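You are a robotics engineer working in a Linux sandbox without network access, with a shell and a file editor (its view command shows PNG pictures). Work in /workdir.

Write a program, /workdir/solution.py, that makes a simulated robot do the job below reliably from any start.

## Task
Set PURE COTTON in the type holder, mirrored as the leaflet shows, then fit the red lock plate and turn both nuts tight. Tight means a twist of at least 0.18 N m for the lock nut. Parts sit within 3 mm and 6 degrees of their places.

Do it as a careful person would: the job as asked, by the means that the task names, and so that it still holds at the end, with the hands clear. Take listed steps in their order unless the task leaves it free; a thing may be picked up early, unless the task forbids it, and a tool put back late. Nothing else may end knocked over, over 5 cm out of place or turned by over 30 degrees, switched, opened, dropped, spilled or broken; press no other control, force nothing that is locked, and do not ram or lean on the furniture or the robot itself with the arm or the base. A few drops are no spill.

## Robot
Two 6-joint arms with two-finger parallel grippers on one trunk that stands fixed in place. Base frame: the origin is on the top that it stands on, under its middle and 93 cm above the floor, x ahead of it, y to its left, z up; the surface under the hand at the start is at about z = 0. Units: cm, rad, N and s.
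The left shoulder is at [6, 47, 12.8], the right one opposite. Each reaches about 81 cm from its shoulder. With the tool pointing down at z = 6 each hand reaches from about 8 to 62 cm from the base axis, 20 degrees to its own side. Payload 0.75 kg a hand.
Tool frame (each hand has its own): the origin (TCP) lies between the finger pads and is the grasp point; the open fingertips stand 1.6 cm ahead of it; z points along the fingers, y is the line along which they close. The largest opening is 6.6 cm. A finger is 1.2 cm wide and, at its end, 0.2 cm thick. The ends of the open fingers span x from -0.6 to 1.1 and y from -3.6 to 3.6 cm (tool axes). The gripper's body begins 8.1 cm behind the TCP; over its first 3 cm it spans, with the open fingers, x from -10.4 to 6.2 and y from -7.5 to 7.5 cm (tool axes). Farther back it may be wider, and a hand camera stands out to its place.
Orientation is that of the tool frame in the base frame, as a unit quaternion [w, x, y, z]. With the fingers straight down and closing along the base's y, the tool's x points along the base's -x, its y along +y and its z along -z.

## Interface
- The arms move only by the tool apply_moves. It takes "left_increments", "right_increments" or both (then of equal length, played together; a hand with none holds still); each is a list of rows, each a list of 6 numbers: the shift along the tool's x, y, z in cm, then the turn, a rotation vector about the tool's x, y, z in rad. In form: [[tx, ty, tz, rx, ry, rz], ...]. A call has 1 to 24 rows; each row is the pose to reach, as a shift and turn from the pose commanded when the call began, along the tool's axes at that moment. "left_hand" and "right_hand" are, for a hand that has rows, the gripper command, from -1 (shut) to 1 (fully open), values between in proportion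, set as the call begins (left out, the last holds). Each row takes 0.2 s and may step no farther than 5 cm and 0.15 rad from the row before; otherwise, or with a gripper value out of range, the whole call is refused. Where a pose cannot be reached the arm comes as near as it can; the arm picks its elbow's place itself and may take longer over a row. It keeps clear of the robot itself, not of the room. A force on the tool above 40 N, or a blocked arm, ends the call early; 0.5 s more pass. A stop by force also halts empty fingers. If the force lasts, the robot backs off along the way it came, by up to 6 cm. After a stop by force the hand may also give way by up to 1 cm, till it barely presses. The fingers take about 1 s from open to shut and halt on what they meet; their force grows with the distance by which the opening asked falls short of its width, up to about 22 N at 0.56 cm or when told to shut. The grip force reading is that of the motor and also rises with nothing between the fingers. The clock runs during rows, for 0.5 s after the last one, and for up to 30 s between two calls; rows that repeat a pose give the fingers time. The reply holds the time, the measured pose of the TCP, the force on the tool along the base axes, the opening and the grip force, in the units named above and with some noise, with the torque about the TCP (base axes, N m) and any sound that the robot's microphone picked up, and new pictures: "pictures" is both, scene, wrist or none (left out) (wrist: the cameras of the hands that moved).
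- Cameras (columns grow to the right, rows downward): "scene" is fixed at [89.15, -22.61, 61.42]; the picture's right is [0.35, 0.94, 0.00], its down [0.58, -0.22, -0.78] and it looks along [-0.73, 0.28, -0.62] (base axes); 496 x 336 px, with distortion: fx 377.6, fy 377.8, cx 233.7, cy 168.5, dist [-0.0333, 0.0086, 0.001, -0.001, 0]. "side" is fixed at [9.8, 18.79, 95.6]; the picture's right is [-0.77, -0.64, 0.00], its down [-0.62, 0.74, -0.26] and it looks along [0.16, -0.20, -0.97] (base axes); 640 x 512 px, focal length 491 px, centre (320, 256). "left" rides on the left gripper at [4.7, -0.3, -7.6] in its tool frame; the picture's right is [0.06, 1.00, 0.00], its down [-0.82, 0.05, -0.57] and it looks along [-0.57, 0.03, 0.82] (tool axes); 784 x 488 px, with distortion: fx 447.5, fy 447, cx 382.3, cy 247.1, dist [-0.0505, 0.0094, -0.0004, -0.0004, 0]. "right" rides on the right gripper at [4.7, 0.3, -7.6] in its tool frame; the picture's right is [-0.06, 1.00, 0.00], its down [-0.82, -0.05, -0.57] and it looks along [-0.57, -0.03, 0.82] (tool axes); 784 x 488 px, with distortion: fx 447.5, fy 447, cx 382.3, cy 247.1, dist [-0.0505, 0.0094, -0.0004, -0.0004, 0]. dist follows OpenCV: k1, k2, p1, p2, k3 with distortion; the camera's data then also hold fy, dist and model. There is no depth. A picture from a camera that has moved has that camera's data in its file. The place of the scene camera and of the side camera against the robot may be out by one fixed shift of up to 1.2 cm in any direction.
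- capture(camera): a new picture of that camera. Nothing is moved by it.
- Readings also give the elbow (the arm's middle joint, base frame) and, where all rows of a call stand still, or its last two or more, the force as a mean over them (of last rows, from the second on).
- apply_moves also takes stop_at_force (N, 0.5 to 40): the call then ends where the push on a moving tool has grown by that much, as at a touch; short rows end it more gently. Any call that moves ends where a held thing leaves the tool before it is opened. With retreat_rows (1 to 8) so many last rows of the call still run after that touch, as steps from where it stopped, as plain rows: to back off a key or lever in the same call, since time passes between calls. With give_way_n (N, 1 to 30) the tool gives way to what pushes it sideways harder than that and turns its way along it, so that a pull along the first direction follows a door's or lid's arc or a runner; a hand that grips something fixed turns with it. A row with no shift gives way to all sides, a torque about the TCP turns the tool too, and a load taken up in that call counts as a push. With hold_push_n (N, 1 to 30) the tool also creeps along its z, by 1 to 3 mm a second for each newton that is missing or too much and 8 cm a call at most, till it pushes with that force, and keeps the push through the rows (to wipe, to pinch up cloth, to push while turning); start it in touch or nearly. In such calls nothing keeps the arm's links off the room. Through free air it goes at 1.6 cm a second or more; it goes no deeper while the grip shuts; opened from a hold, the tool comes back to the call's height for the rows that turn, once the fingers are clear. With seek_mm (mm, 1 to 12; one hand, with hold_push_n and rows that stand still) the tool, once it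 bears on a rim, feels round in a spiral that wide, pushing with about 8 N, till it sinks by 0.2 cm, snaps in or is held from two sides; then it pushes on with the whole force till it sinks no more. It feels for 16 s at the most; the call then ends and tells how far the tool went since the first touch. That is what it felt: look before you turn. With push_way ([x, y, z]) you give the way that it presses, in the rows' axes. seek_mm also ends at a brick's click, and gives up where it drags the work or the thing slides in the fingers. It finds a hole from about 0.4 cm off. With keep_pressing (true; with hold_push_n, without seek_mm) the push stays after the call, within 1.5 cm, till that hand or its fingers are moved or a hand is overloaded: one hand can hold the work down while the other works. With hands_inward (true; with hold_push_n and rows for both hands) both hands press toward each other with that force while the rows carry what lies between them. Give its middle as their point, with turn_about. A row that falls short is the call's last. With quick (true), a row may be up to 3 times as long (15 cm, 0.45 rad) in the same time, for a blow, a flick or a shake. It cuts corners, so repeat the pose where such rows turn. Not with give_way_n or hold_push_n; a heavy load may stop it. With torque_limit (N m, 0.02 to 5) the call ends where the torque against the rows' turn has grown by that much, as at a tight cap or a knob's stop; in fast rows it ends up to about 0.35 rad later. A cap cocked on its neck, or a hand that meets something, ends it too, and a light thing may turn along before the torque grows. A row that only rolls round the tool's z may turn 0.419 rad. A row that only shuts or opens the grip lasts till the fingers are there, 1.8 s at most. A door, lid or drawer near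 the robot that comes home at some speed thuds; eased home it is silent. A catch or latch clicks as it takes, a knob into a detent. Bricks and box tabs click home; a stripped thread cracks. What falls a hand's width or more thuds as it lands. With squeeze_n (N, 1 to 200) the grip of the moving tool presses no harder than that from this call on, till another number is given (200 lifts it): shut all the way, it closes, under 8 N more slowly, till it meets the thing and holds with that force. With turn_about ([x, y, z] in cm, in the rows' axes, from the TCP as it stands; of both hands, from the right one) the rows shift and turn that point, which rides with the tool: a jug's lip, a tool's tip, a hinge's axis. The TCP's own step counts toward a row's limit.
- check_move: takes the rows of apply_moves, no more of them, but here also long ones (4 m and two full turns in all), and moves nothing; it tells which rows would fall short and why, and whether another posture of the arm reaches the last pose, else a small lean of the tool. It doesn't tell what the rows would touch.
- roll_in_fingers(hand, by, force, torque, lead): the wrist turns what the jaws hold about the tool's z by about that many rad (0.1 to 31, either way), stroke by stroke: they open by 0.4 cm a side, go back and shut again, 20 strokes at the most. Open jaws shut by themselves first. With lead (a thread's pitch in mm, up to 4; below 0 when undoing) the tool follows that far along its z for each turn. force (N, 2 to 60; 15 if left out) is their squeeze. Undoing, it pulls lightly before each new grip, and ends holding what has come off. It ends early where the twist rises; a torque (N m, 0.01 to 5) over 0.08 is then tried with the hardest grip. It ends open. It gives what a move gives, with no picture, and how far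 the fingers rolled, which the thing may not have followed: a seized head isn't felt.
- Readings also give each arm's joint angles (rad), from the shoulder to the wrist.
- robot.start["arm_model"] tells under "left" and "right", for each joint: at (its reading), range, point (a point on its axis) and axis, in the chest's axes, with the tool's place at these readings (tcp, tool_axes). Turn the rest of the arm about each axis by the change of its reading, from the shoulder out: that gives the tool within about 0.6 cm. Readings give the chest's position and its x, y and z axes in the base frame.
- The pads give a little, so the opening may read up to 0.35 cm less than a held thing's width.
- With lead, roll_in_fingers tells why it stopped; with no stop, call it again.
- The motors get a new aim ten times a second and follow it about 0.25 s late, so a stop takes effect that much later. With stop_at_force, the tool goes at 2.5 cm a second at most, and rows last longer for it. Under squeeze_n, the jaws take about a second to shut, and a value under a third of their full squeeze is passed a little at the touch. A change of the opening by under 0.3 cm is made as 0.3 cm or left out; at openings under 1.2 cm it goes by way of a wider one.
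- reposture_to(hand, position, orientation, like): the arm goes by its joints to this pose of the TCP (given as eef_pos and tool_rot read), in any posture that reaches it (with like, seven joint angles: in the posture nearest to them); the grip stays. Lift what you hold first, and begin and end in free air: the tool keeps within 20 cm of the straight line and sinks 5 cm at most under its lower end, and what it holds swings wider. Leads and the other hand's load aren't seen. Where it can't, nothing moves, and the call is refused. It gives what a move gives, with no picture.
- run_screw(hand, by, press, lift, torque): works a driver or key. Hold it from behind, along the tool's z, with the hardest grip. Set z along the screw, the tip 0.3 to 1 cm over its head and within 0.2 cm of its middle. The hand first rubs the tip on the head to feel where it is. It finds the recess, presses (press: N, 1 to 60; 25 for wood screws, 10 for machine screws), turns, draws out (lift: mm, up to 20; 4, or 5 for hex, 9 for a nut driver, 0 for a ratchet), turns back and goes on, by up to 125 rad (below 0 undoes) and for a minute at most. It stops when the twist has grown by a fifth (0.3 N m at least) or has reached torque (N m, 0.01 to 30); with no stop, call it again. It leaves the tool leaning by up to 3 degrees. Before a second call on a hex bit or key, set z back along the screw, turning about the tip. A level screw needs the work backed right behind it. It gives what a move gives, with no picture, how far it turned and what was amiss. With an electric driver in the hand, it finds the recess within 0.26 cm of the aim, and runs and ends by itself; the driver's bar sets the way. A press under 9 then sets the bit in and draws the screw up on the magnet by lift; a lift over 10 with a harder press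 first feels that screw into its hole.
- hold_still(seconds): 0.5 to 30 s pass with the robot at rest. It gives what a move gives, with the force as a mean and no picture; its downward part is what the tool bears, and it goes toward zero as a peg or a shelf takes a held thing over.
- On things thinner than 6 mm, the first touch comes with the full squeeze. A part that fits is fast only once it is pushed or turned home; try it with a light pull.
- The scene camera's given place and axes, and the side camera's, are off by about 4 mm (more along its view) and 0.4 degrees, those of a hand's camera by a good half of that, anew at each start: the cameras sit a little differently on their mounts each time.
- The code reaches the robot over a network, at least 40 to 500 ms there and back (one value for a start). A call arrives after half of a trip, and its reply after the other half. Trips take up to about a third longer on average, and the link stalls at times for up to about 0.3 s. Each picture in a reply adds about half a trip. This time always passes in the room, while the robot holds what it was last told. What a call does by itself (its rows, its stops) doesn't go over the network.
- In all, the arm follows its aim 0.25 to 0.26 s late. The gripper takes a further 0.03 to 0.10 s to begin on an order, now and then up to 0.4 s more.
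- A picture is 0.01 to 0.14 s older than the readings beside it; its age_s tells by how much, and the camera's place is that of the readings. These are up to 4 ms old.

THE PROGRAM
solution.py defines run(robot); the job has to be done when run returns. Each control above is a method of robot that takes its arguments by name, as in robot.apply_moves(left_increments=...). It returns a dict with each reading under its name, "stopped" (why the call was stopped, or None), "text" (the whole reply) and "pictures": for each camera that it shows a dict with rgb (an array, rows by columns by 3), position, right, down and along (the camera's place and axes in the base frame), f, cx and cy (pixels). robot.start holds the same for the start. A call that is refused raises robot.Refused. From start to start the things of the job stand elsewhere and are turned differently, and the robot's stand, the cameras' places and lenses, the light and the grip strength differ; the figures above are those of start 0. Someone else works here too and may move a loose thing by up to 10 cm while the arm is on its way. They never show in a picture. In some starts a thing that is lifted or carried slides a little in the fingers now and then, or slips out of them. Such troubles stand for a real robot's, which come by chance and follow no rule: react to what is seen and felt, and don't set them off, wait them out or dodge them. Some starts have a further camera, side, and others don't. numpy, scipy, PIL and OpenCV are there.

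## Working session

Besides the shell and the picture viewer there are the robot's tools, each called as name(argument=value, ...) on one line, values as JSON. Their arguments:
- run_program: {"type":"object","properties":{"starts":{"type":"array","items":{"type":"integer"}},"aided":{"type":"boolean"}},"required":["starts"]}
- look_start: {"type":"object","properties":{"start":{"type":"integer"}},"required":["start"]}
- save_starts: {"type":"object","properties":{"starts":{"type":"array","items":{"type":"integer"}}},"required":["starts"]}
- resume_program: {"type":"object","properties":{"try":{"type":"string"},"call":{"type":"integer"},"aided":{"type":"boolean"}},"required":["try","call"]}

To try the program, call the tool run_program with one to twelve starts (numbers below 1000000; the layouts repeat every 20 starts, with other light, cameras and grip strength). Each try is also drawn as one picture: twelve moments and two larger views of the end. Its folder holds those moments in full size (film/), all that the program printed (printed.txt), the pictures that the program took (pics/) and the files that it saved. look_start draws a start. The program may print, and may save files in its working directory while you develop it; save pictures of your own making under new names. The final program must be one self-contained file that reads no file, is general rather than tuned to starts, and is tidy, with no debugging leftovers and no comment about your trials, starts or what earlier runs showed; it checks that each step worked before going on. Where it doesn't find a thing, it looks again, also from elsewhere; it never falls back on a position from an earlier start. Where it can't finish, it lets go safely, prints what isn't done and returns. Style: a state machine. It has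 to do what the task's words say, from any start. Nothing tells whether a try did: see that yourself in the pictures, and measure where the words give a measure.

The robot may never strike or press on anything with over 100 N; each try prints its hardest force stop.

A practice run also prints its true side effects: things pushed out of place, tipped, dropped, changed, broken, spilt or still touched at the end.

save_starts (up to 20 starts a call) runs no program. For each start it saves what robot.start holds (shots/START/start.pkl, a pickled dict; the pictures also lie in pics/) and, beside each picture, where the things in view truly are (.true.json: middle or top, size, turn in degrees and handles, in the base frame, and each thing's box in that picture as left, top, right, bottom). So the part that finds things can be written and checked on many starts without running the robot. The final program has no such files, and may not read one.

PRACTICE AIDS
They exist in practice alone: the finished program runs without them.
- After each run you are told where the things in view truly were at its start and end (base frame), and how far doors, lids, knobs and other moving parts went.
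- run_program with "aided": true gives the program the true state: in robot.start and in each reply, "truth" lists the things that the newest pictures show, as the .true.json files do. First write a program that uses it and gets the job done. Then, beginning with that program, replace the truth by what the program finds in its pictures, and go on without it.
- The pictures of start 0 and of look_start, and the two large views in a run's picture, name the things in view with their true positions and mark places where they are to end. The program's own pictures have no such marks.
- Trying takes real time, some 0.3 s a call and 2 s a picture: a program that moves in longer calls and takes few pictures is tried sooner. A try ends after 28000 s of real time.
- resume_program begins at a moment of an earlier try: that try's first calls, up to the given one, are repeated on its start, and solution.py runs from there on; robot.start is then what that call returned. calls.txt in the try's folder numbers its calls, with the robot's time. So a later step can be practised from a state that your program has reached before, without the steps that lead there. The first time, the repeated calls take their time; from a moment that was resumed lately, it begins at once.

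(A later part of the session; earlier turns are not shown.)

run_program(starts=[0,17,9])

```text
start 0: the program ran to its end; ended at 74 s after 47 calls; force stops 0; side effects: none; picture: runs/013_start0/film.png
truly, at the start (base frame, cm): type holder middle [26.1, -6.6, 2.7], turned 83.0 degrees; diamond type middle [20.3, 20.9, 1.1], turned 166.0 degrees; letter e type middle [36.6, -12.0, 2.3], turned -56.0 degrees; letter r type middle [51.8, 9.3, 1.1], turned 84.0 degrees; letter u type middle [35.3, -7.8, 2.3], turned 149.0 degrees; letter p type middle [43.5, 14.7, 2.3], turned -13.0 degrees; diamond type middle [34.8, 2.5, 2.3], turned 118.0 degrees; letter n type middle [34.4, 7.8, 2.3], turned -156.0 degrees; letter o type middle [21.1, 13.5, 2.3], turned 174.0 degrees; letter t type middle [46.6, -23.5, 2.3], turned 113.0 degrees; letter t type middle [27.5, 14.6, 2.3], turned 131.0 degrees; letter o type middle [38.7, -25.2, 2.3], turned 28.0 degrees; letter c type middle [17.5, -0.8, 2.3], turned 150.0 degrees; lock plate middle [46.0, 1.1, 1.6], turned 17.0 degrees; lock nut middle [45.2, -8.9, 1.8], turned -105.0 degrees; lock nut middle [32.2, -23.1, 1.8], turned 40.0 degrees
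truly, at the end (base frame, cm): type holder middle [26.1, -6.6, 2.7], turned 83.0 degrees; diamond type middle [20.3, 20.9, 1.1], turned 166.0 degrees; letter e type middle [36.6, -12.0, 2.3], turned -56.0 degrees; letter r type middle [51.8, 9.3, 1.1], turned 84.0 degrees; letter u type middle [35.3, -7.8, 2.3], turned 149.0 degrees; letter p type middle [43.5, 14.7, 2.3], turned -13.0 degrees; diamond type middle [34.8, 2.5, 2.3], turned 118.0 degrees; letter n type middle [34.4, 7.8, 2.3], turned -156.0 degrees; letter o type middle [21.1, 13.5, 2.3], turned 174.0 degrees; letter t type middle [46.6, -23.5, 2.3], turned 113.0 degrees; letter t type middle [27.5, 14.6, 2.3], turned 131.0 degrees; letter o type middle [38.7, -25.2, 2.3], turned 28.0 degrees; letter c type middle [17.5, -0.8, 2.3], turned 150.0 degrees; lock plate middle [46.0, 1.1, 1.6], turned 17.0 degrees; lock nut middle [45.2, -8.9, 1.8], turned -105.0 degrees; lock nut middle [32.2, -23.1, 1.8], turned 40.0 degrees
 tool's z of: [0.873, -5.236]"]
   look #10 right t=34
      reply: ["right joints allow a turn about the tool's z of: [1.047, -4.887]"]
   look #11 right t=36
      reply: ["right joints allow a turn about the tool's z of: [0.698, -5.236]"]
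   look #12 right t=38
      reply: ["right joints allow a turn about the tool's z of: [2.967, -2.967]"]
calibrate t=42 cpu=5 left
      reply: ["left joints allow a turn about the tool's z of: [5.236, -0.698]"]
   look #13 left t=46
      holder 0.96 off [-0.29 -0.02 -0.23 -1.38 -0.82  1.94] at [26.42 -6.68] 85.3
      reply: ["left joints allow a turn about the tool's z of: [5.585, -0.524]"]
   look #14 left t=49
      holder 0.85 off [-0.05  0.25 -0.12  0.45  0.05  0.01] at [26.09 -6.39] 83.5
      reply: ["left joints allow a turn about the tool's z of: [4.712, -1.222]"]
   look #15 left t=51
      holder 0.86 off [-0.23  0.19  0.08  0.37 -0.03 -0.69] at [26.12 -6.59] 82.8
      reply: ["left joints allow a turn about the tool's z of: [5.76, -0.175]"]
   look #16 left t=55
      holder 0.91 off [ 0.06 -0.18  0.1  -0.39  0.12 -0.01] at [26.56 -6.37] 83.4
      reply: ["left joints allow a turn about the tool's z of: [4.538, -1.396]"]
   look #17 left t=58
      holder 0.88 off [-0.07 -0.09  0.05 -0.19  0.35  0.08] at [26.49 -6.51] 83.5
survey t=58 cpu=6 left
      reply: ["left joints allow a turn about the tool's z of: [5.061, -1.047]"]
   look #18 left t=60
      reply: ["left joints allow a turn about the tool's z of: [5.236, -0.698]"]
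   look #19 left t=62
      reply: ["left joints allow a turn about the tool's z of: [5.934, -0.175]"]
   look #20 left t=64
      reply: ["left joints allow a turn about the tool's z of: [2.793, -3.316]"]
      reply: ["left joints allow a turn about the tool's z of: [0.698, -5.236]"]
   look #21 left t=74
   mat [32.75 -4.25] 0.0 parts 17
      P@[43.77 15.22  2.26]y-12t0
      diamond@[35.08  2.79  2.26]y118t0
      ?type@[52.09  9.87  1.07]y0t0
      lock plate@[46.46  1.58  1.53]y17t0
      O@[21.18 13.61  2.28]y174t0
      T@[27.6  14.79  2.25]y132t0
      ?type@[20.25 20.98  1.07]y0t0
      N@[34.5   8.06  2.26]y24t0
      ?type@[18.18 -0.69  2.2 ]y0t0
      O@[ 39.21 -25.05   2.25]y115t0
      U@[35.57 -7.52  2.26]y150t0
      ?type@[ 43.59 -32.54   1.07]y0t0
      lock nut@[ 32.61 -22.98   1.79]y-0t0
      T@[ 47.02 -23.37   2.26]y113t0
      E@[ 36.84 -11.86   2.27]y-55t0
      ?type@[ 45.91 -33.08   1.08]y0t0
      lock nut@[45.46 -8.68  1.78]y0t0
finish t=74 cpu=7 left

start 17: the program ran to its end; ended at 68 s after 44 calls; force stops 0; side effects: none; picture: runs/013_start17/film.png
truly, at the start (base frame, cm): type holder middle [23.5, -1.5, 2.7], turned -99.0 degrees; diamond type middle [42.1, -2.0, 2.3], turned -27.0 degrees; letter e type middle [33.5, -3.6, 2.3], turned 52.0 degrees; letter r type middle [41.3, 18.7, 2.3], turned -167.0 degrees; letter u type middle [33.0, -25.1, 1.1], turned -9.0 degrees; letter p type middle [25.9, 26.0, 0.9], turned -106.0 degrees; diamond type middle [46.3, -21.2, 2.3], turned -114.0 degrees; letter n type middle [51.5, -15.3, 2.3], turned 123.0 degrees; letter o type middle [49.7, 16.8, 2.3], turned 85.0 degrees; letter t type middle [39.1, -25.2, 0.8], turned 2.0 degrees; letter t type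 middle [32.4, 13.9, 2.3], turned -161.0 degrees; letter o type middle [39.7, 2.0, 2.3], turned 78.0 degrees; letter c type middle [39.8, 9.8, 2.3], turned 139.0 degrees; lock plate middle [47.0, 7.5, 1.6], turned -90.0 degrees; lock nut middle [53.7, -4.6, 1.8], turned 13.0 degrees; lock nut middle [45.6, -16.6, 1.8], turned -75.0 degrees
truly, at the end (base frame, cm): type holder middle [23.5, -1.5, 2.7], turned -99.0 degrees; diamond type middle [42.1, -2.0, 2.3], turned -27.0 degrees; letter e type middle [33.5, -3.6, 2.3], turned 52.0 degrees; letter r type middle [41.3, 18.7, 2.3], turned -167.0 degrees; letter u type middle [33.0, -25.1, 1.1], turned -9.0 degrees; letter p type middle [25.9, 26.0, 0.9], turned -106.0 degrees; diamond type middle [46.3, -21.2, 2.3], turned -114.0 degrees; letter n type middle [51.5, -15.3, 2.3], turned 123.0 degrees; letter o type middle [49.7, 16.8, 2.3], turned 85.0 degrees; letter t type middle [39.1, -25.2, 0.8], turned 2.0 degrees; letter t type middle [32.4, 13.9, 2.3], turned -161.0 degrees; letter o type middle [39.7, 2.0, 2.3], turned 78.0 degrees; letter c type middle [39.8, 9.8, 2.3], turned 139.0 degrees; lock plate middle [47.0, 7.5, 1.6], turned -90.0 degrees; lock nut middle [53.7, -4.6, 1.8], turned 13.0 degrees; lock nut middle [45.6, -16.6, 1.8], turned -75.0 degrees
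 z of: [0.873, -5.061]"]
   look #9 right t=32
      reply: ["right joints allow a turn about the tool's z of: [0.698, -5.236]"]
   look #10 right t=34
      reply: ["right joints allow a turn about the tool's z of: [0.175, -5.76]"]
   look #11 right t=37
      reply: ["right joints allow a turn about the tool's z of: [0.349, -5.585]"]
   look #12 right t=40
      reply: ["right joints allow a turn about the tool's z of: [0.349, -5.585]"]
   look #13 right t=43
      reply: ["right joints allow a turn about the tool's z of: [3.142, -2.793]"]
calibrate t=48 cpu=5 left
      reply: ["left joints allow a turn about the tool's z of: [5.411, -0.524]"]
   look #14 left t=51
      holder 0.68 off [ 0.11 -1.86 -0.74 -1.83 -0.69 -2.31] at [25.    3.45] 80.2
      reply: ["left joints allow a turn about the tool's z of: [5.061, -0.873]"]
   look #15 left t=54
      holder 0.63 off [-0.28  0.34 -0.14  1.32 -0.95 -0.52] at [23.29  3.16] 81.4
      reply: ["left joints allow a turn about the tool's z of: [4.363, -1.571]"]
   look #16 left t=56
      holder 0.61 off [-0.33  0.04  0.    0.15  0.03 -0.35] at [24.03  2.88] 81.0
      reply: ["left joints allow a turn about the tool's z of: [5.236, -0.698]"]
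   look #17 left t=60
      holder 0.67 off [ 0.14 -0.28 -0.02 -0.4  -0.16 -0.19] at [24.46  3.25] 81.2
      reply: ["left joints allow a turn about the tool's z of: [4.189, -1.745]"]
   look #18 left t=63
      holder 0.65 off [ 0.13 -0.08 -0.09 -0.29 -0.23 -0.12] at [24.34  3.21] 81.2
survey t=63 cpu=6 left
      reply: ["left joints allow a turn about the tool's z of: [4.712, -1.222]"]
   look #19 left t=66
      reply: ["left joints allow a turn about the tool's z of: [5.061, -0.873]"]
   look #20 left t=68
   mat [37.    1.25] 2.0 parts 19
      C@[38.77 10.6   2.3 ]y141t0
      ?type@[ 27.73 -26.81   1.07]y0t0
      ?type@[31.05 14.74  2.2 ]y0t0
      ?type@[24.36 26.41  1.07]y0t0
      N@[ 50.79 -14.35   2.26]y124t0
      diamond@[ 45.7  -20.42   2.27]y67t0
      lock nut@[ 44.87 -15.77   1.79]y-0t0
      ?type@[ 48.68 -27.9    1.07]y0t0
      ?type@[ 38.69 -24.37   1.07]y0t0
      ?type@[ 29.05 -28.31   1.07]y0t0
      O@[48.45 17.85  2.3 ]y87t0
      R@[39.92 19.6   2.28]y-165t0
      lock plate@[45.93  8.25  1.71]y-89t0
      E@[33.77 -3.6   2.24]y51t0
      ?type@[ 33.16 -25.04   1.07]y0t0
      diamond@[42.29 -2.08  2.26]y152t0
      O@[39.83  1.95  2.28]y78t0
      lock nut@[54.99 -4.73  0.66]y0t0
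      ?type@[39.66  9.31  2.2 ]y0t0
finish t=68 cpu=7 left

start 9: the program ran to its end; ended at 69 s after 45 calls; force stops 0; side effects: none; picture: runs/013_start9/film.png
truly, at the start (base frame, cm): type holder middle [34.0, 0.6, 2.7], turned -90.0 degrees; diamond type middle [37.0, 19.2, 2.3], turned 178.0 degrees; letter e type middle [26.5, 1.7, 2.3], turned 134.0 degrees; letter r type middle [55.6, 12.1, 0.9], turned -103.0 degrees; letter u type middle [28.1, -15.7, 2.3], turned 75.0 degrees; letter p type middle [18.8, -9.3, 1.1], turned -90.0 degrees; diamond type middle [47.0, -21.3, 2.3], turned 7.0 degrees; letter n type middle [23.8, -6.0, 2.3], turned 65.0 degrees; letter o type middle [22.3, 1.1, 2.3], turned 172.0 degrees; letter t type middle [38.8, -21.8, 2.3], turned 72.0 degrees; letter t type middle [53.6, -0.3, 2.3], turned 15.0 degrees; letter o type middle [33.7, -21.8, 2.3], turned 10.0 degrees; letter c type middle [22.7, 20.4, 2.3], turned 116.0 degrees; lock plate middle [45.9, 3.0, 1.6], turned -107.0 degrees; lock nut middle [31.7, 14.3, 1.8], turned 8.0 degrees; lock nut middle [35.4, -16.1, 1.8], turned -97.0 degrees
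truly, at the end (base frame, cm): type holder middle [34.0, 0.6, 2.7], turned -90.0 degrees; diamond type middle [37.0, 19.2, 2.3], turned 178.0 degrees; letter e type middle [26.5, 1.7, 2.3], turned 134.0 degrees; letter r type middle [55.6, 12.1, 0.9], turned -103.0 degrees; letter u type middle [28.1, -15.7, 2.3], turned 75.0 degrees; letter p type middle [18.8, -9.3, 1.1], turned -90.0 degrees; diamond type middle [47.0, -21.3, 2.3], turned 7.0 degrees; letter n type middle [23.8, -6.0, 2.3], turned 65.0 degrees; letter o type middle [22.3, 1.1, 2.3], turned 172.0 degrees; letter t type middle [38.8, -21.8, 2.3], turned 72.0 degrees; letter t type middle [53.6, -0.3, 2.3], turned 15.0 degrees; letter o type middle [33.7, -21.8, 2.3], turned 10.0 degrees; letter c type middle [22.7, 20.4, 2.3], turned 116.0 degrees; lock plate middle [45.9, 3.0, 1.6], turned -107.0 degrees; lock nut middle [31.7, 14.3, 1.8], turned 8.0 degrees; lock nut middle [35.4, -16.1, 1.8], turned -97.0 degrees
ut the tool's z of: [0.349, -5.585]"]
   look #10 right t=33
      reply: ["right joints allow a turn about the tool's z of: [0.524, -5.411]"]
   look #11 right t=35
      reply: ["right joints allow a turn about the tool's z of: [0.698, -5.236]"]
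   look #12 right t=38
      reply: ["right joints allow a turn about the tool's z of: [1.222, -4.887]"]
   look #13 right t=40
      reply: ["right joints allow a turn about the tool's z of: [0.349, -5.585]"]
   look #14 right t=43
      reply: ["right joints allow a turn about the tool's z of: [3.142, -2.967]"]
calibrate t=48 cpu=5 left
      reply: ["left joints allow a turn about the tool's z of: [0.524, -5.411]"]
      reply: ["left joints allow a turn about the tool's z of: [0.524, -5.411]"]
   look #15 left t=54
      holder 0.90 off [ 0.42 -0.17 -0.47  1.28 -0.22 -2.76] at [34.15 -0.24] -93.2
      reply: ["left joints allow a turn about the tool's z of: [0.175, -5.76]"]
   look #16 left t=56
      holder 0.84 off [ 0.03  0.01  0.03  0.09 -0.14  0.15] at [33.74  0.52] -89.6
      reply: ["left joints allow a turn about the tool's z of: [1.396, -4.538]"]
   look #17 left t=59
      holder 0.81 off [ 0.09  0.14  0.18  0.55 -0.01 -0.05] at [33.84  0.48] -89.7
      reply: ["left joints allow a turn about the tool's z of: [0.349, -5.585]"]
   look #18 left t=64
      holder 0.88 off [-0.07  0.11 -0.05  0.61  0.07 -0.1 ] at [33.69  0.71] -89.6
      reply: ["left joints allow a turn about the tool's z of: [1.571, -4.363]"]
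   look #19 left t=66
      holder 0.79 off [-0.07  0.07 -0.08  0.23 -0.1  -0.1 ] at [33.63  0.73] -89.7
survey t=66 cpu=6 left
      reply: ["left joints allow a turn about the tool's z of: [0.698, -5.411]"]
   look #20 left t=68
   mat [38.    0.25] 0.0 parts 19
      ?type@[ 28.62 -26.89   1.07]y0t0
      diamond@[37.58 19.01  2.25]y178t0
      T@[54.11 -0.78  2.25]y15t0
      lock nut@[ 35.67 -16.53   1.77]y-0t0
      ?type@[ 51.31 -28.68   1.07]y0t0
      O@[22.73  0.79  2.28]y172t0
      N@[24.2  -6.36  2.25]y65t0
      ?type@[56.19 11.57  1.07]y0t0
      U@[ 28.34 -16.14   2.24]y75t0
      O@[ 33.92 -22.26   2.26]y95t0
      ?type@[19.64 -9.57  1.07]y0t0
      lock nut@[ 39.06 -22.48   1.76]y0t0
      ?type@[ 46.14 -30.45   1.07]y0t0
      C@[23.21 20.23  2.27]y117t0
      E@[26.97  1.4   2.25]y134t0
      lock nut@[32.16 14.03  1.78]y-0t0
      lock plate@[46.32  2.41  1.63]y-107t0
      diamond@[ 46.81 -21.44   2.25]y7t0
      ?type@[ 49.06 -28.85   1.07]y0t0
finish t=68 cpu=7 left
```

```bash
cd /workdir && cat build.sh && wc -l src/*.py dev/hooks.py && cat src/a_geom.py src/b_shapes.py
```

```text
#!/bin/sh
# build.sh            -> final solution.py ;  build.sh dev [extra.py] -> with logging hooks
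cd /workdir
cat src/*.py > solution.py
if [ "$1" = dev ]; then cat dev/hooks.py $2 >> solution.py; fi
python3 -m py_compile solution.py
  107 src/a_geom.py
  173 src/b_shapes.py
  225 src/c_vision.py
  301 src/d_find.py
  285 src/e_arm.py
  121 src/f_bench.py
  129 src/g_plan.py
  262 src/h_job.py
   60 dev/hooks.py
 1663 total
"""Set PURE COTTON in the type holder, fit the lock plate and tighten both nuts.

Lengths are in cm and angles in rad. A pose is a 4x4 matrix. The arms' readings are corrected by a
model that is fitted to pictures of the holder; every grasp and every fit is guided by the hand's camera.
"""
import collections
import itertools

import cv2
import numpy as np
from scipy.optimize import least_squares
from scipy.spatial.transform import Rotation

X, Y, Z = np.eye(3)
DEG = np.pi / 180


# ---------------------------------------------------------------- geometry

def rot(vector):
    return cv2.Rodrigues(np.asarray(vector, float))[0]


def rotvec(matrix):
    return Rotation.from_matrix(matrix).as_rotvec()


def pose(rotation=np.eye(3), position=(0, 0, 0)):
    """One pose, or an array of poses from arrays of rotations or positions."""
    out = np.zeros(np.broadcast_shapes(np.shape(rotation)[:-2], np.shape(position)[:-1]) + (4, 4))
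    out[..., :3, :3], out[..., :3, 3], out[..., 3, 3] = rotation, position, 1
    return out


def shift(x, y, z):
    return pose(position=(x, y, z))


def flat_pose(x, y, z, yaw):
    return pose(rot(Z * yaw), (x, y, z))


def inv(T):
    return np.linalg.inv(T)


def apply(T, points):
    return np.asarray(points, float) @ T[:3, :3].T + T[:3, 3]


def carry(poses, points):
    """The points as they stand at each of an array of poses."""
    return points @ np.swapaxes(poses[..., :3, :3], -1, -2) + poses[..., None, :3, 3]


def twist_to_pose(twist):
    return pose(rot(twist[3:]), twist[:3])


def pose_to_twist(T):
    return np.r_[T[:3, 3], rotvec(T[:3, :3])]


def yaw_of(T):
    return np.arctan2(T[1, 0], T[0, 0])


def tilt_of(T):
    return np.arccos(np.clip(T[2, 2], -1, 1))


def unit(vector):
    return vector / (np.linalg.norm(vector, axis=-1, keepdims=True) + 1e-12)


def norm(vector):
    return np.linalg.norm(vector, axis=-1)


def wrap(angle, period=2 * np.pi):
    return (angle + period / 2) % period - period / 2


def angle_between(a, b):
    return np.arccos(np.clip((unit(a) * unit(b)).sum(-1), -1, 1))


def turn_between(a, b):
    """The shortest rotation that takes direction a to direction b."""
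    axis = np.cross(a, b)
    return rot(unit(axis) * np.arctan2(norm(axis), np.dot(a, b)))


def corners(low, high):
    return grid(*zip(low, high))


def grid(*steps):
    return np.array(list(itertools.product(*steps)), float)


def box_distance(points, low, high):
    """Signed distance of points from an axis-aligned box."""
    d = np.maximum(np.asarray(low) - points, points - np.asarray(high))
    return norm(np.maximum(d, 0)) + np.minimum(d.max(-1), 0)


# ---------------------------------------------------------------- the parts and the hand

class Shape:
    """Edge points with their directions, solid boxes that hide them, and upright round posts."""

    def __init__(self, lines=(), boxes=(), rings=(), posts=(), cover=None, spacing=0.25):
        self.boxes, self.posts = list(boxes), list(posts)
        self.cover = self.boxes if cover is None else cover
        points, tangents = [np.zeros((0, 3))], [np.zeros((0, 3))]
        for a, b in lines:
            a, b = np.array(a, float), np.array(b, float)
            count = max(1, int(round(norm(b - a) / spacing)))
            points.append(a + np.outer((np.arange(count) + 0.7) / (count + 0.4), b - a))
            tangents.append(np.tile(unit(b - a), (count, 1)))
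        for centre, radius, count in rings:
            angles = np.arange(count) * 2 * np.pi / count
            points.append(centre + radius * np.c_[np.cos(angles), np.sin(angles), 0 * angles])
            tangents.append(np.c_[-np.sin(angles), np.cos(angles), 0 * angles])
        self.points, self.tangents = np.vstack(points), np.vstack(tangents)

    def outline(self, eye):
        points, tangents = [self.points], [self.tangents]
        for x, y, radius, low, high in self.posts:
            to_eye = (eye - (x, y, 0)) * (1, 1, 0)
            if norm(to_eye) > 1.3 * radius:
                angle = np.arccos(radius / norm(to_eye))
                for side in (-1, 1):
                    foot = (x, y, 0) + rot(Z * side * angle) @ unit(to_eye) * radius
                    points.append(foot + np.outer(np.linspace(low, high, 6), Z))
                    tangents.append(np.tile(Z, (6, 1)))
        return np.vstack(points), np.vstack(tangents)


def box_lines(low, high):
    points = corners(low, high)
    return [(a, b) for a, b in itertools.combinations(points, 2) if (a != b).sum() == 1]


def holder_shape(wall=1.96, wall_back=-8.8, outer=4.49):
    length, width = HOLDER_SIZE / 2
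    lines = [((x, -outer, wall), (x, outer, wall)) for x in (wall_back, WALL_X)]
    lines += [((RAIL_END, -1.06, z), (RAIL_END, 1.06, z)) for z in (FLOOR, RAIL)]
    boxes = [((-length, -width, 0), (length, width, FLOOR)), ((wall_back, -outer, 0), (WALL_X, outer, wall)),
             ((WALL_X, -1.06, 0), (RAIL_END, 1.06, RAIL)),
             ((WALL_X, 3.45, 0), (RAIL_END, outer, RAIL)), ((WALL_X, -outer, 0), (RAIL_END, -3.45, RAIL))]
    for s in (1, -1):
        lines += [((s * length, -width, z), (s * length, width, z)) for z in (0, FLOOR)]
        lines += [((-length, s * width, z), (length, s * width, z)) for z in (0, FLOOR)]
        lines += [((WALL_X, s * y, z), (RAIL_END, s * y, z))
                  for y, z in ((outer, RAIL), (3.455, RAIL), (1.06, RAIL), (3.41, FLOOR), (1.1, FLOOR))]
        lines += [((RAIL_END, s * y, FLOOR), (RAIL_END, s * y, RAIL)) for y in (3.45, 1.06)]
        lines += [((RAIL_END, s * 3.45, z), (RAIL_END, s * outer, z)) for z in (FLOOR, RAIL)]
        lines += [((WALL_X, s * 1.1, FLOOR), (WALL_X, s * 3.41, FLOOR))]
    return Shape(lines, boxes, posts=[(STUD_X, s * STUD_Y, 0.285, FLOOR + 0.5, 2.9) for s in (1, -1)], spacing=0.35)


def arc(x, y, half_width, half_height, first, last):
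    angles = np.linspace(first, last, 25) * DEG
    return list(zip(x + half_width * np.cos(angles), y + half_height * np.sin(angles)))


def glyph_picture(strokes, per_cm):
    """A type's face, 3 cm square with y running down the rows: 1 on the raised strokes, 0 elsewhere."""
    picture = np.zeros((300, 300), np.uint8)
    for line in strokes:
        line = np.array(line, float)
        side = unit(np.gradient(line, axis=0))[:, ::-1] * (0.145, -0.145)
        for quad in np.stack([line[:-1] + side[:-1], line[1:] + side[1:], line[1:] - side[1:], line[:-1] - side[:-1]], 1):
            cv2.fillConvexPoly(picture, np.int32(np.round(quad * 1600 + 149.5 * 16)), 1, cv2.LINE_8, 4)
    picture[:60] = picture[240:] = 0
    return cv2.resize(picture.astype(np.float32), (3 * per_cm,) * 2, interpolation=cv2.INTER_AREA)


class Kind:
    """What is known about one sort of part. Its frame lies in the middle of its foot.

    It looks the same after a turn by `period`. The fingers may close along any of `closings`, but only
    along the first `fitting` of them to put it in its place; their tips go `depth` beyond its middle.
    """

    def __init__(self, name, size, shape, hull, closings, fitting=1, depth=0., period=2 * np.pi):
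        self.name, self.size, self.shape, self.hull = name, np.array(size), shape, hull
        self.closings, self.fitting, self.depth, self.period = closings, fitting, depth, period
        self.middle = self.size * (0, 0, 0.5)
        self.turns = [pose(rot(Z * angle)) for angle in np.arange(0, 2 * np.pi - 0.01, period)]


def block_kind(size):
    """A type whose face has not been seen."""
    low, high = np.multiply(size, (-0.5, -0.5, 0)), np.multiply(size, (0.5, 0.5, 1))
    return Kind('type', size, Shape(box_lines(low, high), [(low, high)], spacing=0.2), corners(low, high), [X, Y, Z], 0)


def type_kind(name, width, strokes, period=2 * np.pi):
    low, high = (-width / 2, -TYPE_BODY / 2, 0), (width / 2, TYPE_BODY / 2, TYPE_SHOULDER)
    lines, hull = box_lines(low, high), [corners(low, high)]
    for contour in cv2.findContours(glyph_picture(strokes, 100).astype(np.uint8), cv2.RETR_LIST, cv2.CHAIN_APPROX_NONE)[0]:
        points = (cv2.approxPolyDP(contour, 1.5, True)[:, 0] - 149.5) / 100
        points = np.c_[points, np.full(len(points), TYPE_HEIGHT)]
        lines += [(a, b) for a, b in zip(points, np.roll(points, 1, 0)) if norm(a - b) > 0.1]
        hull.append(points)
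    shape = Shape(lines, [(low, high)], spacing=0.2)
    kind = Kind(name, (width, TYPE_BODY, TYPE_HEIGHT), shape, np.vstack(hull), [Y, X, Z], period=period)
    kind.glyph = glyph_picture(strokes, 40)
    return kind


def plate_kind(half_width=2.45, half_length=4.5, height=0.9, pad=2.75):
    box = (-half_width, -half_length, 0), (half_width, half_length, height)
    lines = box_lines(*box) + [((-pad, s * 1.25, 0.85), (-pad, s * 3.25, 0.85)) for s in (1, -1)]
    holes = [((PLATE_HOLE_X, s * STUD_Y, height), 0.36, 16) for s in (1, -1)]
    return Kind('lock plate', (2 * half_width, 2 * half_length, height), Shape(lines, [box], holes), corners(*box), [X], depth=0.1)


def nut_kind(radius=1.23, height=1.3):
    boxes = [((-x, -y, 0), (x, y, height - 0.05)) for x, y in arc(0, 0, radius, radius, 0, 90)[2::4]]
    rings = [((0, 0, height - 0.06), radius, 40), ((0, 0, 0.12), radius, 28), ((0, 0, height), 0.355, 16)]
    shape = Shape([], boxes, rings, [(0, 0, radius, 0.2, height - 0.2)])
    hull = np.array([(x, y, z) for x, y in arc(0, 0, radius, radius, 0, 360) for z in (0.04, height - 0.04)])
    closings = [rot(Z * angle * DEG) @ X for angle in range(0, 180, 20)]
    return Kind('lock nut', (2.5, 2.5, height), shape, hull, closings, len(closings), 0.25, 30 * DEG)


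MAT_TOP, MAT_SIZE = 1.12, np.array([33., 46.])
TYPE_BODY, TYPE_SHOULDER, TYPE_HEIGHT, PLATE_HOLE_X = 2.2, 2.12, 2.3, 0.9

# The holder's x runs from its end wall to its studs; heights count from its underside.
FLOOR, RAIL, WALL_X, RAIL_END, ROW_Y = 1.0, 1.9, -8.0, 3.32, 2.257
STUD_X, STUD_Y, STUD_TOP = 7.2, 2.8, 3.1
HOLDER_SIZE = np.array([17.76, 9.2])
HOLDER, PLATE, NUT, BLOCK = holder_shape(), plate_kind(), nut_kind(), block_kind((2.05, 2.05, 2.15))

# The mirrored glyphs, as the middle lines of their strokes.
TYPES = {kind.name: kind for kind in [
    type_kind('diamond', 2.1, [[(-0.355 + d, 0.36 + d), (0.355 + d, -0.36 + d)] for d in (-0.255, -0.085, 0.085, 0.255)], np.pi),
    type_kind('E', 1.6, [[(0.5, -0.9), (0.5, 0.9)], [(-0.65, 0.75), (0.5, 0.75)], [(-0.52, 0), (0.5, 0)],
                         [(-0.65, -0.75), (0.5, -0.75)]]),
    type_kind('R', 1.8, [[(0.6, -0.9), (0.6, 0.9)], [(0.6, 0.75)] + arc(-0.22, 0.365, 0.385, 0.385, 90, 270) + [(0.6, -0.02)],
                         [(0.03, -0.05), (-0.68, -1.0)]]),
    type_kind('U', 2.0, [[(-0.69, 0.9)] + arc(0, -0.15, 0.69, 0.6, 180, 360) + [(0.69, 0.9)]]),
    type_kind('P', 1.7, [[(0.55, -0.9), (0.55, 0.9)], [(0.55, 0.75)] + arc(-0.13, 0.33, 0.42, 0.42, 90, 270) + [(0.55, -0.09)]]),
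    type_kind('N', 1.9, [[(-0.65, -0.9), (-0.65, 0.9)], [(0.65, -0.9), (0.65, 0.9)], [(-0.63, -0.87), (0.63, 0.87)]], np.pi),
    type_kind('O', 2.0, [arc(0, 0, 0.73, 0.75, -10, 190), arc(0, 0, 0.73, 0.75, 170, 370)], np.pi),
    type_kind('T', 1.7, [[(-0.7, 0.75), (0.7, 0.75)], [(0, -0.9), (0, 0.75)]]),
    type_kind('C', 1.8, [arc(-0.06, 0, 0.69, 0.75, -135, 135)])]}

# Each row from the holder's end wall toward the studs, and the side of the holder that it is on.
ROWS = [(['diamond', 'E', 'R', 'U', 'P', 'diamond'], 1), (list('NOTTOC'), -1)]

# In the tool frame. A finger's y is counted outward from its pad.
TIP = np.array([0.3, 0, 1.62])
CAMERA_MOUNT = {'left': twist_to_pose([4.7, -0.3, -7.6, -0.4902, -0.4608, 1.4595]),
                'right': twist_to_pose([4.7, 0.3, -7.6, -0.4685, -0.4977, 1.5744])}
FINGER_EDGES = np.array([[(0.88, 0.31, 1.38), (1.42, 1.43, -1.3)], [(0.55, 0, 1.63), (-0.05, 0, 1.57)],
                         [(-0.34, 0.04, 1.05), (-2.12, 0.52, -4)]])
FINGER_SOLIDS = [np.array([(0.85, 0, 1.65), (0.85, 0.25, 1.6), (-0.22, 0, 1.6), (1.88, 2.35, -3.5), (1.9, 0.25, -3.5),
                           (-2.3, 0.55, -4.6), (-2.3, 3, -4.6), (1.5, 0.4, -5.5)]),
                 corners((0, 0.7, -6), (2.2, 3.7, -4.05))]
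# Points on the fingers, and on the side of the hand's body that faces the work.
FINGER_POINTS = np.array([np.add(tip, t * np.subtract(root, tip)) for t in (0, 0.1, 0.22, 0.4, 0.6, 0.8, 1) for tip, root in [
    ((0.85, 0, 1.62), (1.9, 0.25, -3.5)), ((0.85, 0.25, 1.62), (1.9, 2.35, -3.5)),
    ((-0.25, 0, 1.62), (-2.1, 0.5, -3.5)), ((-0.25, 0.25, 1.62), (-2.1, 2.5, -3.5))]])
BODY_POINTS = np.vstack([grid((-2.2, 0, 2.2), (-5.5, -2.8, 2.8, 5.5), [-4.2]), grid((-2, 2), np.linspace(-7.5, 7.5, 7), [-7.1]),
                         grid((4.4, 6.4), (-1.5, 1.5), [-7]), grid((-10.4,), (-2.5, 0, 2.5), (-9.5, -13)),
                         grid((-7.6,), (-2.5, 0, 2.5), [-8.7]), grid((-4.8,), (-2.5, 0, 2.5), [-7.9]),
                         grid((-4, 4), (-4, 4), (-12, -20))])


def on_fingers(points, gap):
    """Points of one finger as they stand on both at this opening."""
    return [(np.asarray(points) + (0, gap / 2, 0)) * (1, side, 1) for side in (1, -1)]
```

```bash
cd /workdir && cat src/c_vision.py
```

```text
# ---------------------------------------------------------------- pictures and edge fitting

class View:
    """One undistorted picture. `pose` is the camera's (axes: right, down, along) in the base frame."""

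    def __init__(self, picture):
        self.K = np.array([[picture['f'], 0, picture['cx']], [0, picture.get('fy', picture['f']), picture['cy']], [0, 0, 1.]])
        self.focal = np.array([self.K[0, 0], self.K[1, 1]])
        self.rgb = cv2.undistort(np.ascontiguousarray(picture['rgb']), self.K, np.array(picture.get('dist', np.zeros(5)), float))
        self.size = np.array(self.rgb.shape[1::-1])
        u, _, vt = np.linalg.svd(np.c_[picture['right'], picture['down'], picture['along']])
        self.pose = pose(u @ vt, picture['position'])
        self.tone = np.sqrt(self.rgb.astype(np.float32) + 12)
        self.clear = np.zeros(self.rgb.shape[:2], bool)
        self.clear[4:-4, 4:-4] = True
        self._strength = None
        self.sort_colours()

    def sort_colours(self):
        """Masks of the green mat, of brass and of the red plate; the mat sets the white balance."""
        r, g, b = cv2.split(cv2.GaussianBlur(self.rgb.astype(np.float32), (0, 0), 0.8) + 4)
        green = (g > 1.1 * r) & (g > 1.03 * b)
        if green.sum() > 2000:
            r, b = r * 0.72 / np.median(r[green] / g[green]), b * 0.78 / np.median(b[green] / g[green])
        self.grey = (r + g + b) / 3
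        self.yellow = (1 - b / np.minimum(r, g)) * (r > 0.85 * g) * (g > 0.5 * r)
        self.green = (g > 1.19 * r) & (g > 1.08 * b)
        self.brass = self.yellow > 0.36
        self.red = (r > 1.9 * g) & (r > 1.9 * b)

    def pixels(self, in_camera):
        return in_camera[..., :2] / np.maximum(in_camera[..., 2:], 0.3) * self.focal + self.K[:2, 2]

    def project(self, points):
        return self.pixels(apply(inv(self.pose), points))

    def on_plane(self, pixels, z):
        rays = (np.atleast_2d(pixels) - self.K[:2, 2]) / self.focal
        rays = np.c_[rays, np.ones(len(rays))] @ self.pose[:3, :3].T
        return self.pose[:3, 3] + rays * ((z - self.pose[2, 3]) / np.minimum(rays[:, 2:], -1e-3))

    def sample(self, image, pixels):
        grid = np.asarray(pixels, np.float32).reshape(-1, pixels.shape[-2], 2)
        out = cv2.remap(image, grid, None, cv2.INTER_LINEAR, borderMode=cv2.BORDER_REPLICATE)
        return out.reshape(pixels.shape[:-1] + image.shape[2:])

    def sees(self, pixels):
        at = np.clip(np.round(pixels), 0, self.size - 1).astype(int)
        return self.clear[at[..., 1], at[..., 0]]

    def scale(self, point):
        """Pixels per cm at a point."""
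        return self.focal[0] / max(apply(inv(self.pose), point)[2], 1)

    def shadow(self, points, margin=0):
        """The part of the picture that a convex thing with these corners fills, widened by some pixels."""
        mask = np.zeros(self.clear.shape, np.uint8)
        hull = cv2.convexHull(np.round(np.clip(self.project(points), -5000, 5000)).astype(np.int32))
        cv2.fillConvexPoly(mask, hull, 1)
        if margin >= 1:
            cv2.polylines(mask, [hull], True, 1, 2 * int(margin))
        return mask > 0

    def rectify(self, image, T, xs, ys):
        """The image as it lies on the xy plane of T (rows go with y), and where that plane is in sight."""
        pixels = self.project(apply(T, np.stack(np.meshgrid(xs, ys, [0.]), -1)[:, :, 0]))
        return self.sample(image.astype(np.float32), pixels), self.sees(pixels)

    def edge_maps(self):
        """Half-size maps of how much like an edge each spot is, for eight directions of the edge's normal."""
        if self._strength is None:
            small = cv2.pyrDown(self.tone)
            gx, gy = cv2.Sobel(small, cv2.CV_32F, 1, 0) / 8, cv2.Sobel(small, cv2.CV_32F, 0, 1) / 8
            maps = []
            for angle in np.arange(8) * np.pi / 8:
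                c, s = np.float32(np.cos(angle)), np.float32(np.sin(angle))
                g = np.maximum(norm(gx * c + gy * s) - 0.7 * norm(gy * c - gx * s), 0)
                maps.append(cv2.GaussianBlur(cv2.dilate(g / (g + 0.35), np.ones((2, 2))), (0, 0), 1.2))
            self._strength = np.array(maps)
        return self._strength

    def find_edges(self, pixels, normals, reach):
        """Offset along each normal to the likeliest edge within reach, and that edge's strength."""
        steps = np.arange(-reach - 1.5, reach + 1.51, 0.5)
        line = pixels[:, None] + steps[:, None] * normals[:, None]
        side = np.c_[-normals[:, 1], normals[:, 0]][:, None]
        profile = sum(self.sample(self.tone, line + k * side) for k in (-1.5, 0, 1.5)) / 3
        slope = norm(profile[:, 4:] - profile[:, :-4])
        steps = steps[3:-3]
        before, here, after = slope[:, :-2], slope[:, 1:-1], slope[:, 2:]
        peaks = here * ((here >= after) & (here > before))
        best = (np.sqrt(peaks) * np.exp(-0.5 * (steps / (0.8 * reach)) ** 2)).argmax(1)
        at = np.arange(len(best)), best
        fine = 0.25 * (before[at] - after[at]) / np.minimum(before[at] - 2 * here[at] + after[at], -1e-6)
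        return steps[best] + np.clip(fine, -0.5, 0.5), peaks[at]


class Body:
    """A shape at a pose, with how far (shift and turn along its own axes) a fit may move it.

    The pose is in the base frame, or in the camera's frame if the body is held.
    """

    def __init__(self, shape, T, spread=None, held=False):
        self.shape, self.pose, self.held = shape, T.copy(), held
        self.spread = np.maximum(np.zeros(6) if spread is None else spread, 1e-5)
        self.score, self.count, self.error = 0., 0, np.zeros(6)

    def in_camera(self, camera):
        return self.pose if self.held else inv(camera) @ self.pose


def blocked(eye, points, boxes):
    rays = points - eye
    rays = np.where(abs(rays) < 1e-9, 1e-9, rays)
    out = np.zeros(len(points), bool)
    for low, high in boxes:
        a, b = (np.add(low, 0.015) - eye) / rays, (np.subtract(high, 0.015) - eye) / rays
        out |= np.maximum(np.minimum(a, b).max(1), 0) < np.minimum(np.maximum(a, b).min(1), 1)
    return out


def visible_edges(view, camera, body, others):
    """The body's edge points that the camera can see: own coordinates, pixels and picture normals."""
    T = body.in_camera(camera)
    eye = inv(T)[:3, 3]
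    points, tangents = body.shape.outline(eye)
    seen = apply(T, points)
    pixels = view.pixels(seen)
    along = view.pixels(seen + 0.01 * tangents @ T[:3, :3].T) - pixels
    good = (seen[:, 2] > 2) & view.sees(pixels) & (norm(along) * seen[:, 2] > 0.002 * view.focal[0])
    good &= ~blocked(eye, points, body.shape.boxes)
    for other in others:
        if other is not body and good.any():
            back = inv(other.in_camera(camera))
            good[good] = ~blocked(back[:3, 3], apply(back, seen[good]), other.shape.cover)
    along = unit(along[good])
    return points[good], pixels[good], np.c_[along[:, 1], -along[:, 0]]


def fit(view, bodies, reaches=(6, 4, 3, 2), cover=(), doubt=None, start=None):
    """Move the bodies so that their edges lie on the picture's; sets each one's pose, score and error.

    With `doubt`, the covariance of the view's pose, the camera moves too, beginning at `start`.
    Returns the camera's pose and the information matrix of that pose which the picture gave.
    """
    camera = view.pose if start is None else start
    prior = np.diag(np.concatenate([np.full(6, 1e-5)] + [b.spread for b in bodies]) ** -2.)
    if doubt is not None:
        prior[:6, :6] = np.linalg.inv(doubt)
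    moved = np.r_[pose_to_twist(inv(view.pose) @ camera), np.zeros(6 * len(bodies))]
    info = np.zeros_like(prior)
    everything = list(bodies) + list(cover)
    for reach in reaches:
        matches = []
        for body in bodies:
            points, pixels, normals = visible_edges(view, camera, body, everything)
            body.count = len(points)
            offset, strength = view.find_edges(pixels, normals, reach) if len(points) else (np.zeros(0), np.zeros(0))
            weight = np.clip((strength - 0.2) / 0.5, 0, 1)
            matches.append((points, pixels + offset[:, None] * normals, normals, weight))
        for _ in range(3):
            info[:] = 0
            pull = np.zeros(len(prior))
            for k, (body, (points, targets, normals, weight)) in enumerate(zip(bodies, matches)):
                T = body.in_camera(camera)
                seen = apply(T, points)
                miss = ((view.pixels(seen) - targets) * normals).sum(1)
                slope = normals * view.focal / seen[:, 2:]
                slope = np.c_[slope, -(slope * seen[:, :2]).sum(1) / seen[:, 2]]
                own = slope @ T[:3, :3]
                J = np.c_[-slope, -np.cross(seen, slope), own, np.cross(points, own)]
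                if body.held:
                    J[:, :6] = 0
                scale = max(0.6, reach / 4)
                w = weight / (1 + (miss / scale) ** 2) / (3 * scale) ** 2
                at = np.r_[:6, 6 * k + 6:6 * k + 12]
                info[np.ix_(at, at)] += J.T @ (J * w[:, None])
                pull[at] += J.T @ (w * miss)
                body.score = float((weight * np.exp(-0.5 * (miss / 1.1) ** 2)).sum() / max(len(points), 8))
            step = -np.linalg.solve(info + prior, pull + prior @ moved)
            moved += step
            camera = camera @ twist_to_pose(step[:6])
            for k, body in enumerate(bodies):
                body.pose = body.pose @ twist_to_pose(step[6 * k + 6:6 * k + 12])
    covariance = np.linalg.inv(info + prior)
    for k, body in enumerate(bodies):
        body.error = np.sqrt(np.diag(covariance))[6 * k + 6:6 * k + 12]
    return camera, np.linalg.inv(covariance[:6, :6]) - prior[:6, :6]


def best_shifts(view, pixels, normals, reach, rolls=(0,), keep=3):
    """The rolls (about the picture's centre) and shifts that put most of these edge points on edges."""
    maps = view.edge_maps()
    steps = np.arange(-(reach // 3), reach // 3 + 1) * 3.
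    grid = np.stack(np.meshgrid(steps, steps), -1).reshape(-1, 2)
    found = []
    for roll in rolls:
        turn = rot(Z * roll)[:2, :2]
        bins = np.round((np.arctan2(normals[:, 1], normals[:, 0]) + roll) / (np.pi / 8)).astype(int) % 8
        moved = (pixels - view.K[:2, 2]) @ turn.T + view.K[:2, 2] + grid[:, None]
        at = np.clip(np.round(moved / 2), 0, np.array(maps.shape[:0:-1]) - 1).astype(int)
        score = np.where(view.sees(moved), maps[bins, at[..., 1], at[..., 0]], 0.15).mean(1)
        table = score.reshape(len(steps), -1).astype(np.float32)
        for i in np.flatnonzero(table == cv2.dilate(table, np.ones((3, 3)))):
            found.append((score[i], roll, grid[i]))
    return sorted(found, key=lambda f: -f[0])[:keep]


def camera_guesses(view, bodies, reach, rolls=(0,), keep=3, cover=()):
    """Camera poses, turned a little from the view's, under which the bodies' edges meet the picture's."""
    edges = [visible_edges(view, view.pose, body, list(bodies) + list(cover)) for body in bodies]
    pixels, normals = np.vstack([e[1] for e in edges]), np.vstack([e[2] for e in edges])
    if len(pixels) < 8:
        return [view.pose]
    every = max(1, len(pixels) // 200)
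    middle = pixels.mean(0) - view.K[:2, 2]
    out = []
    for _, roll, by in best_shifts(view, pixels[::every], normals[::every], reach, rolls, keep):
        rolled = rot(Z * roll)[:2, :2] @ middle
        turn = turn_between(unit(np.r_[rolled / view.focal, 1]), unit(np.r_[(rolled + by) / view.focal, 1]))
        out.append(view.pose @ pose((turn @ rot(Z * roll)).T))
    return out
```

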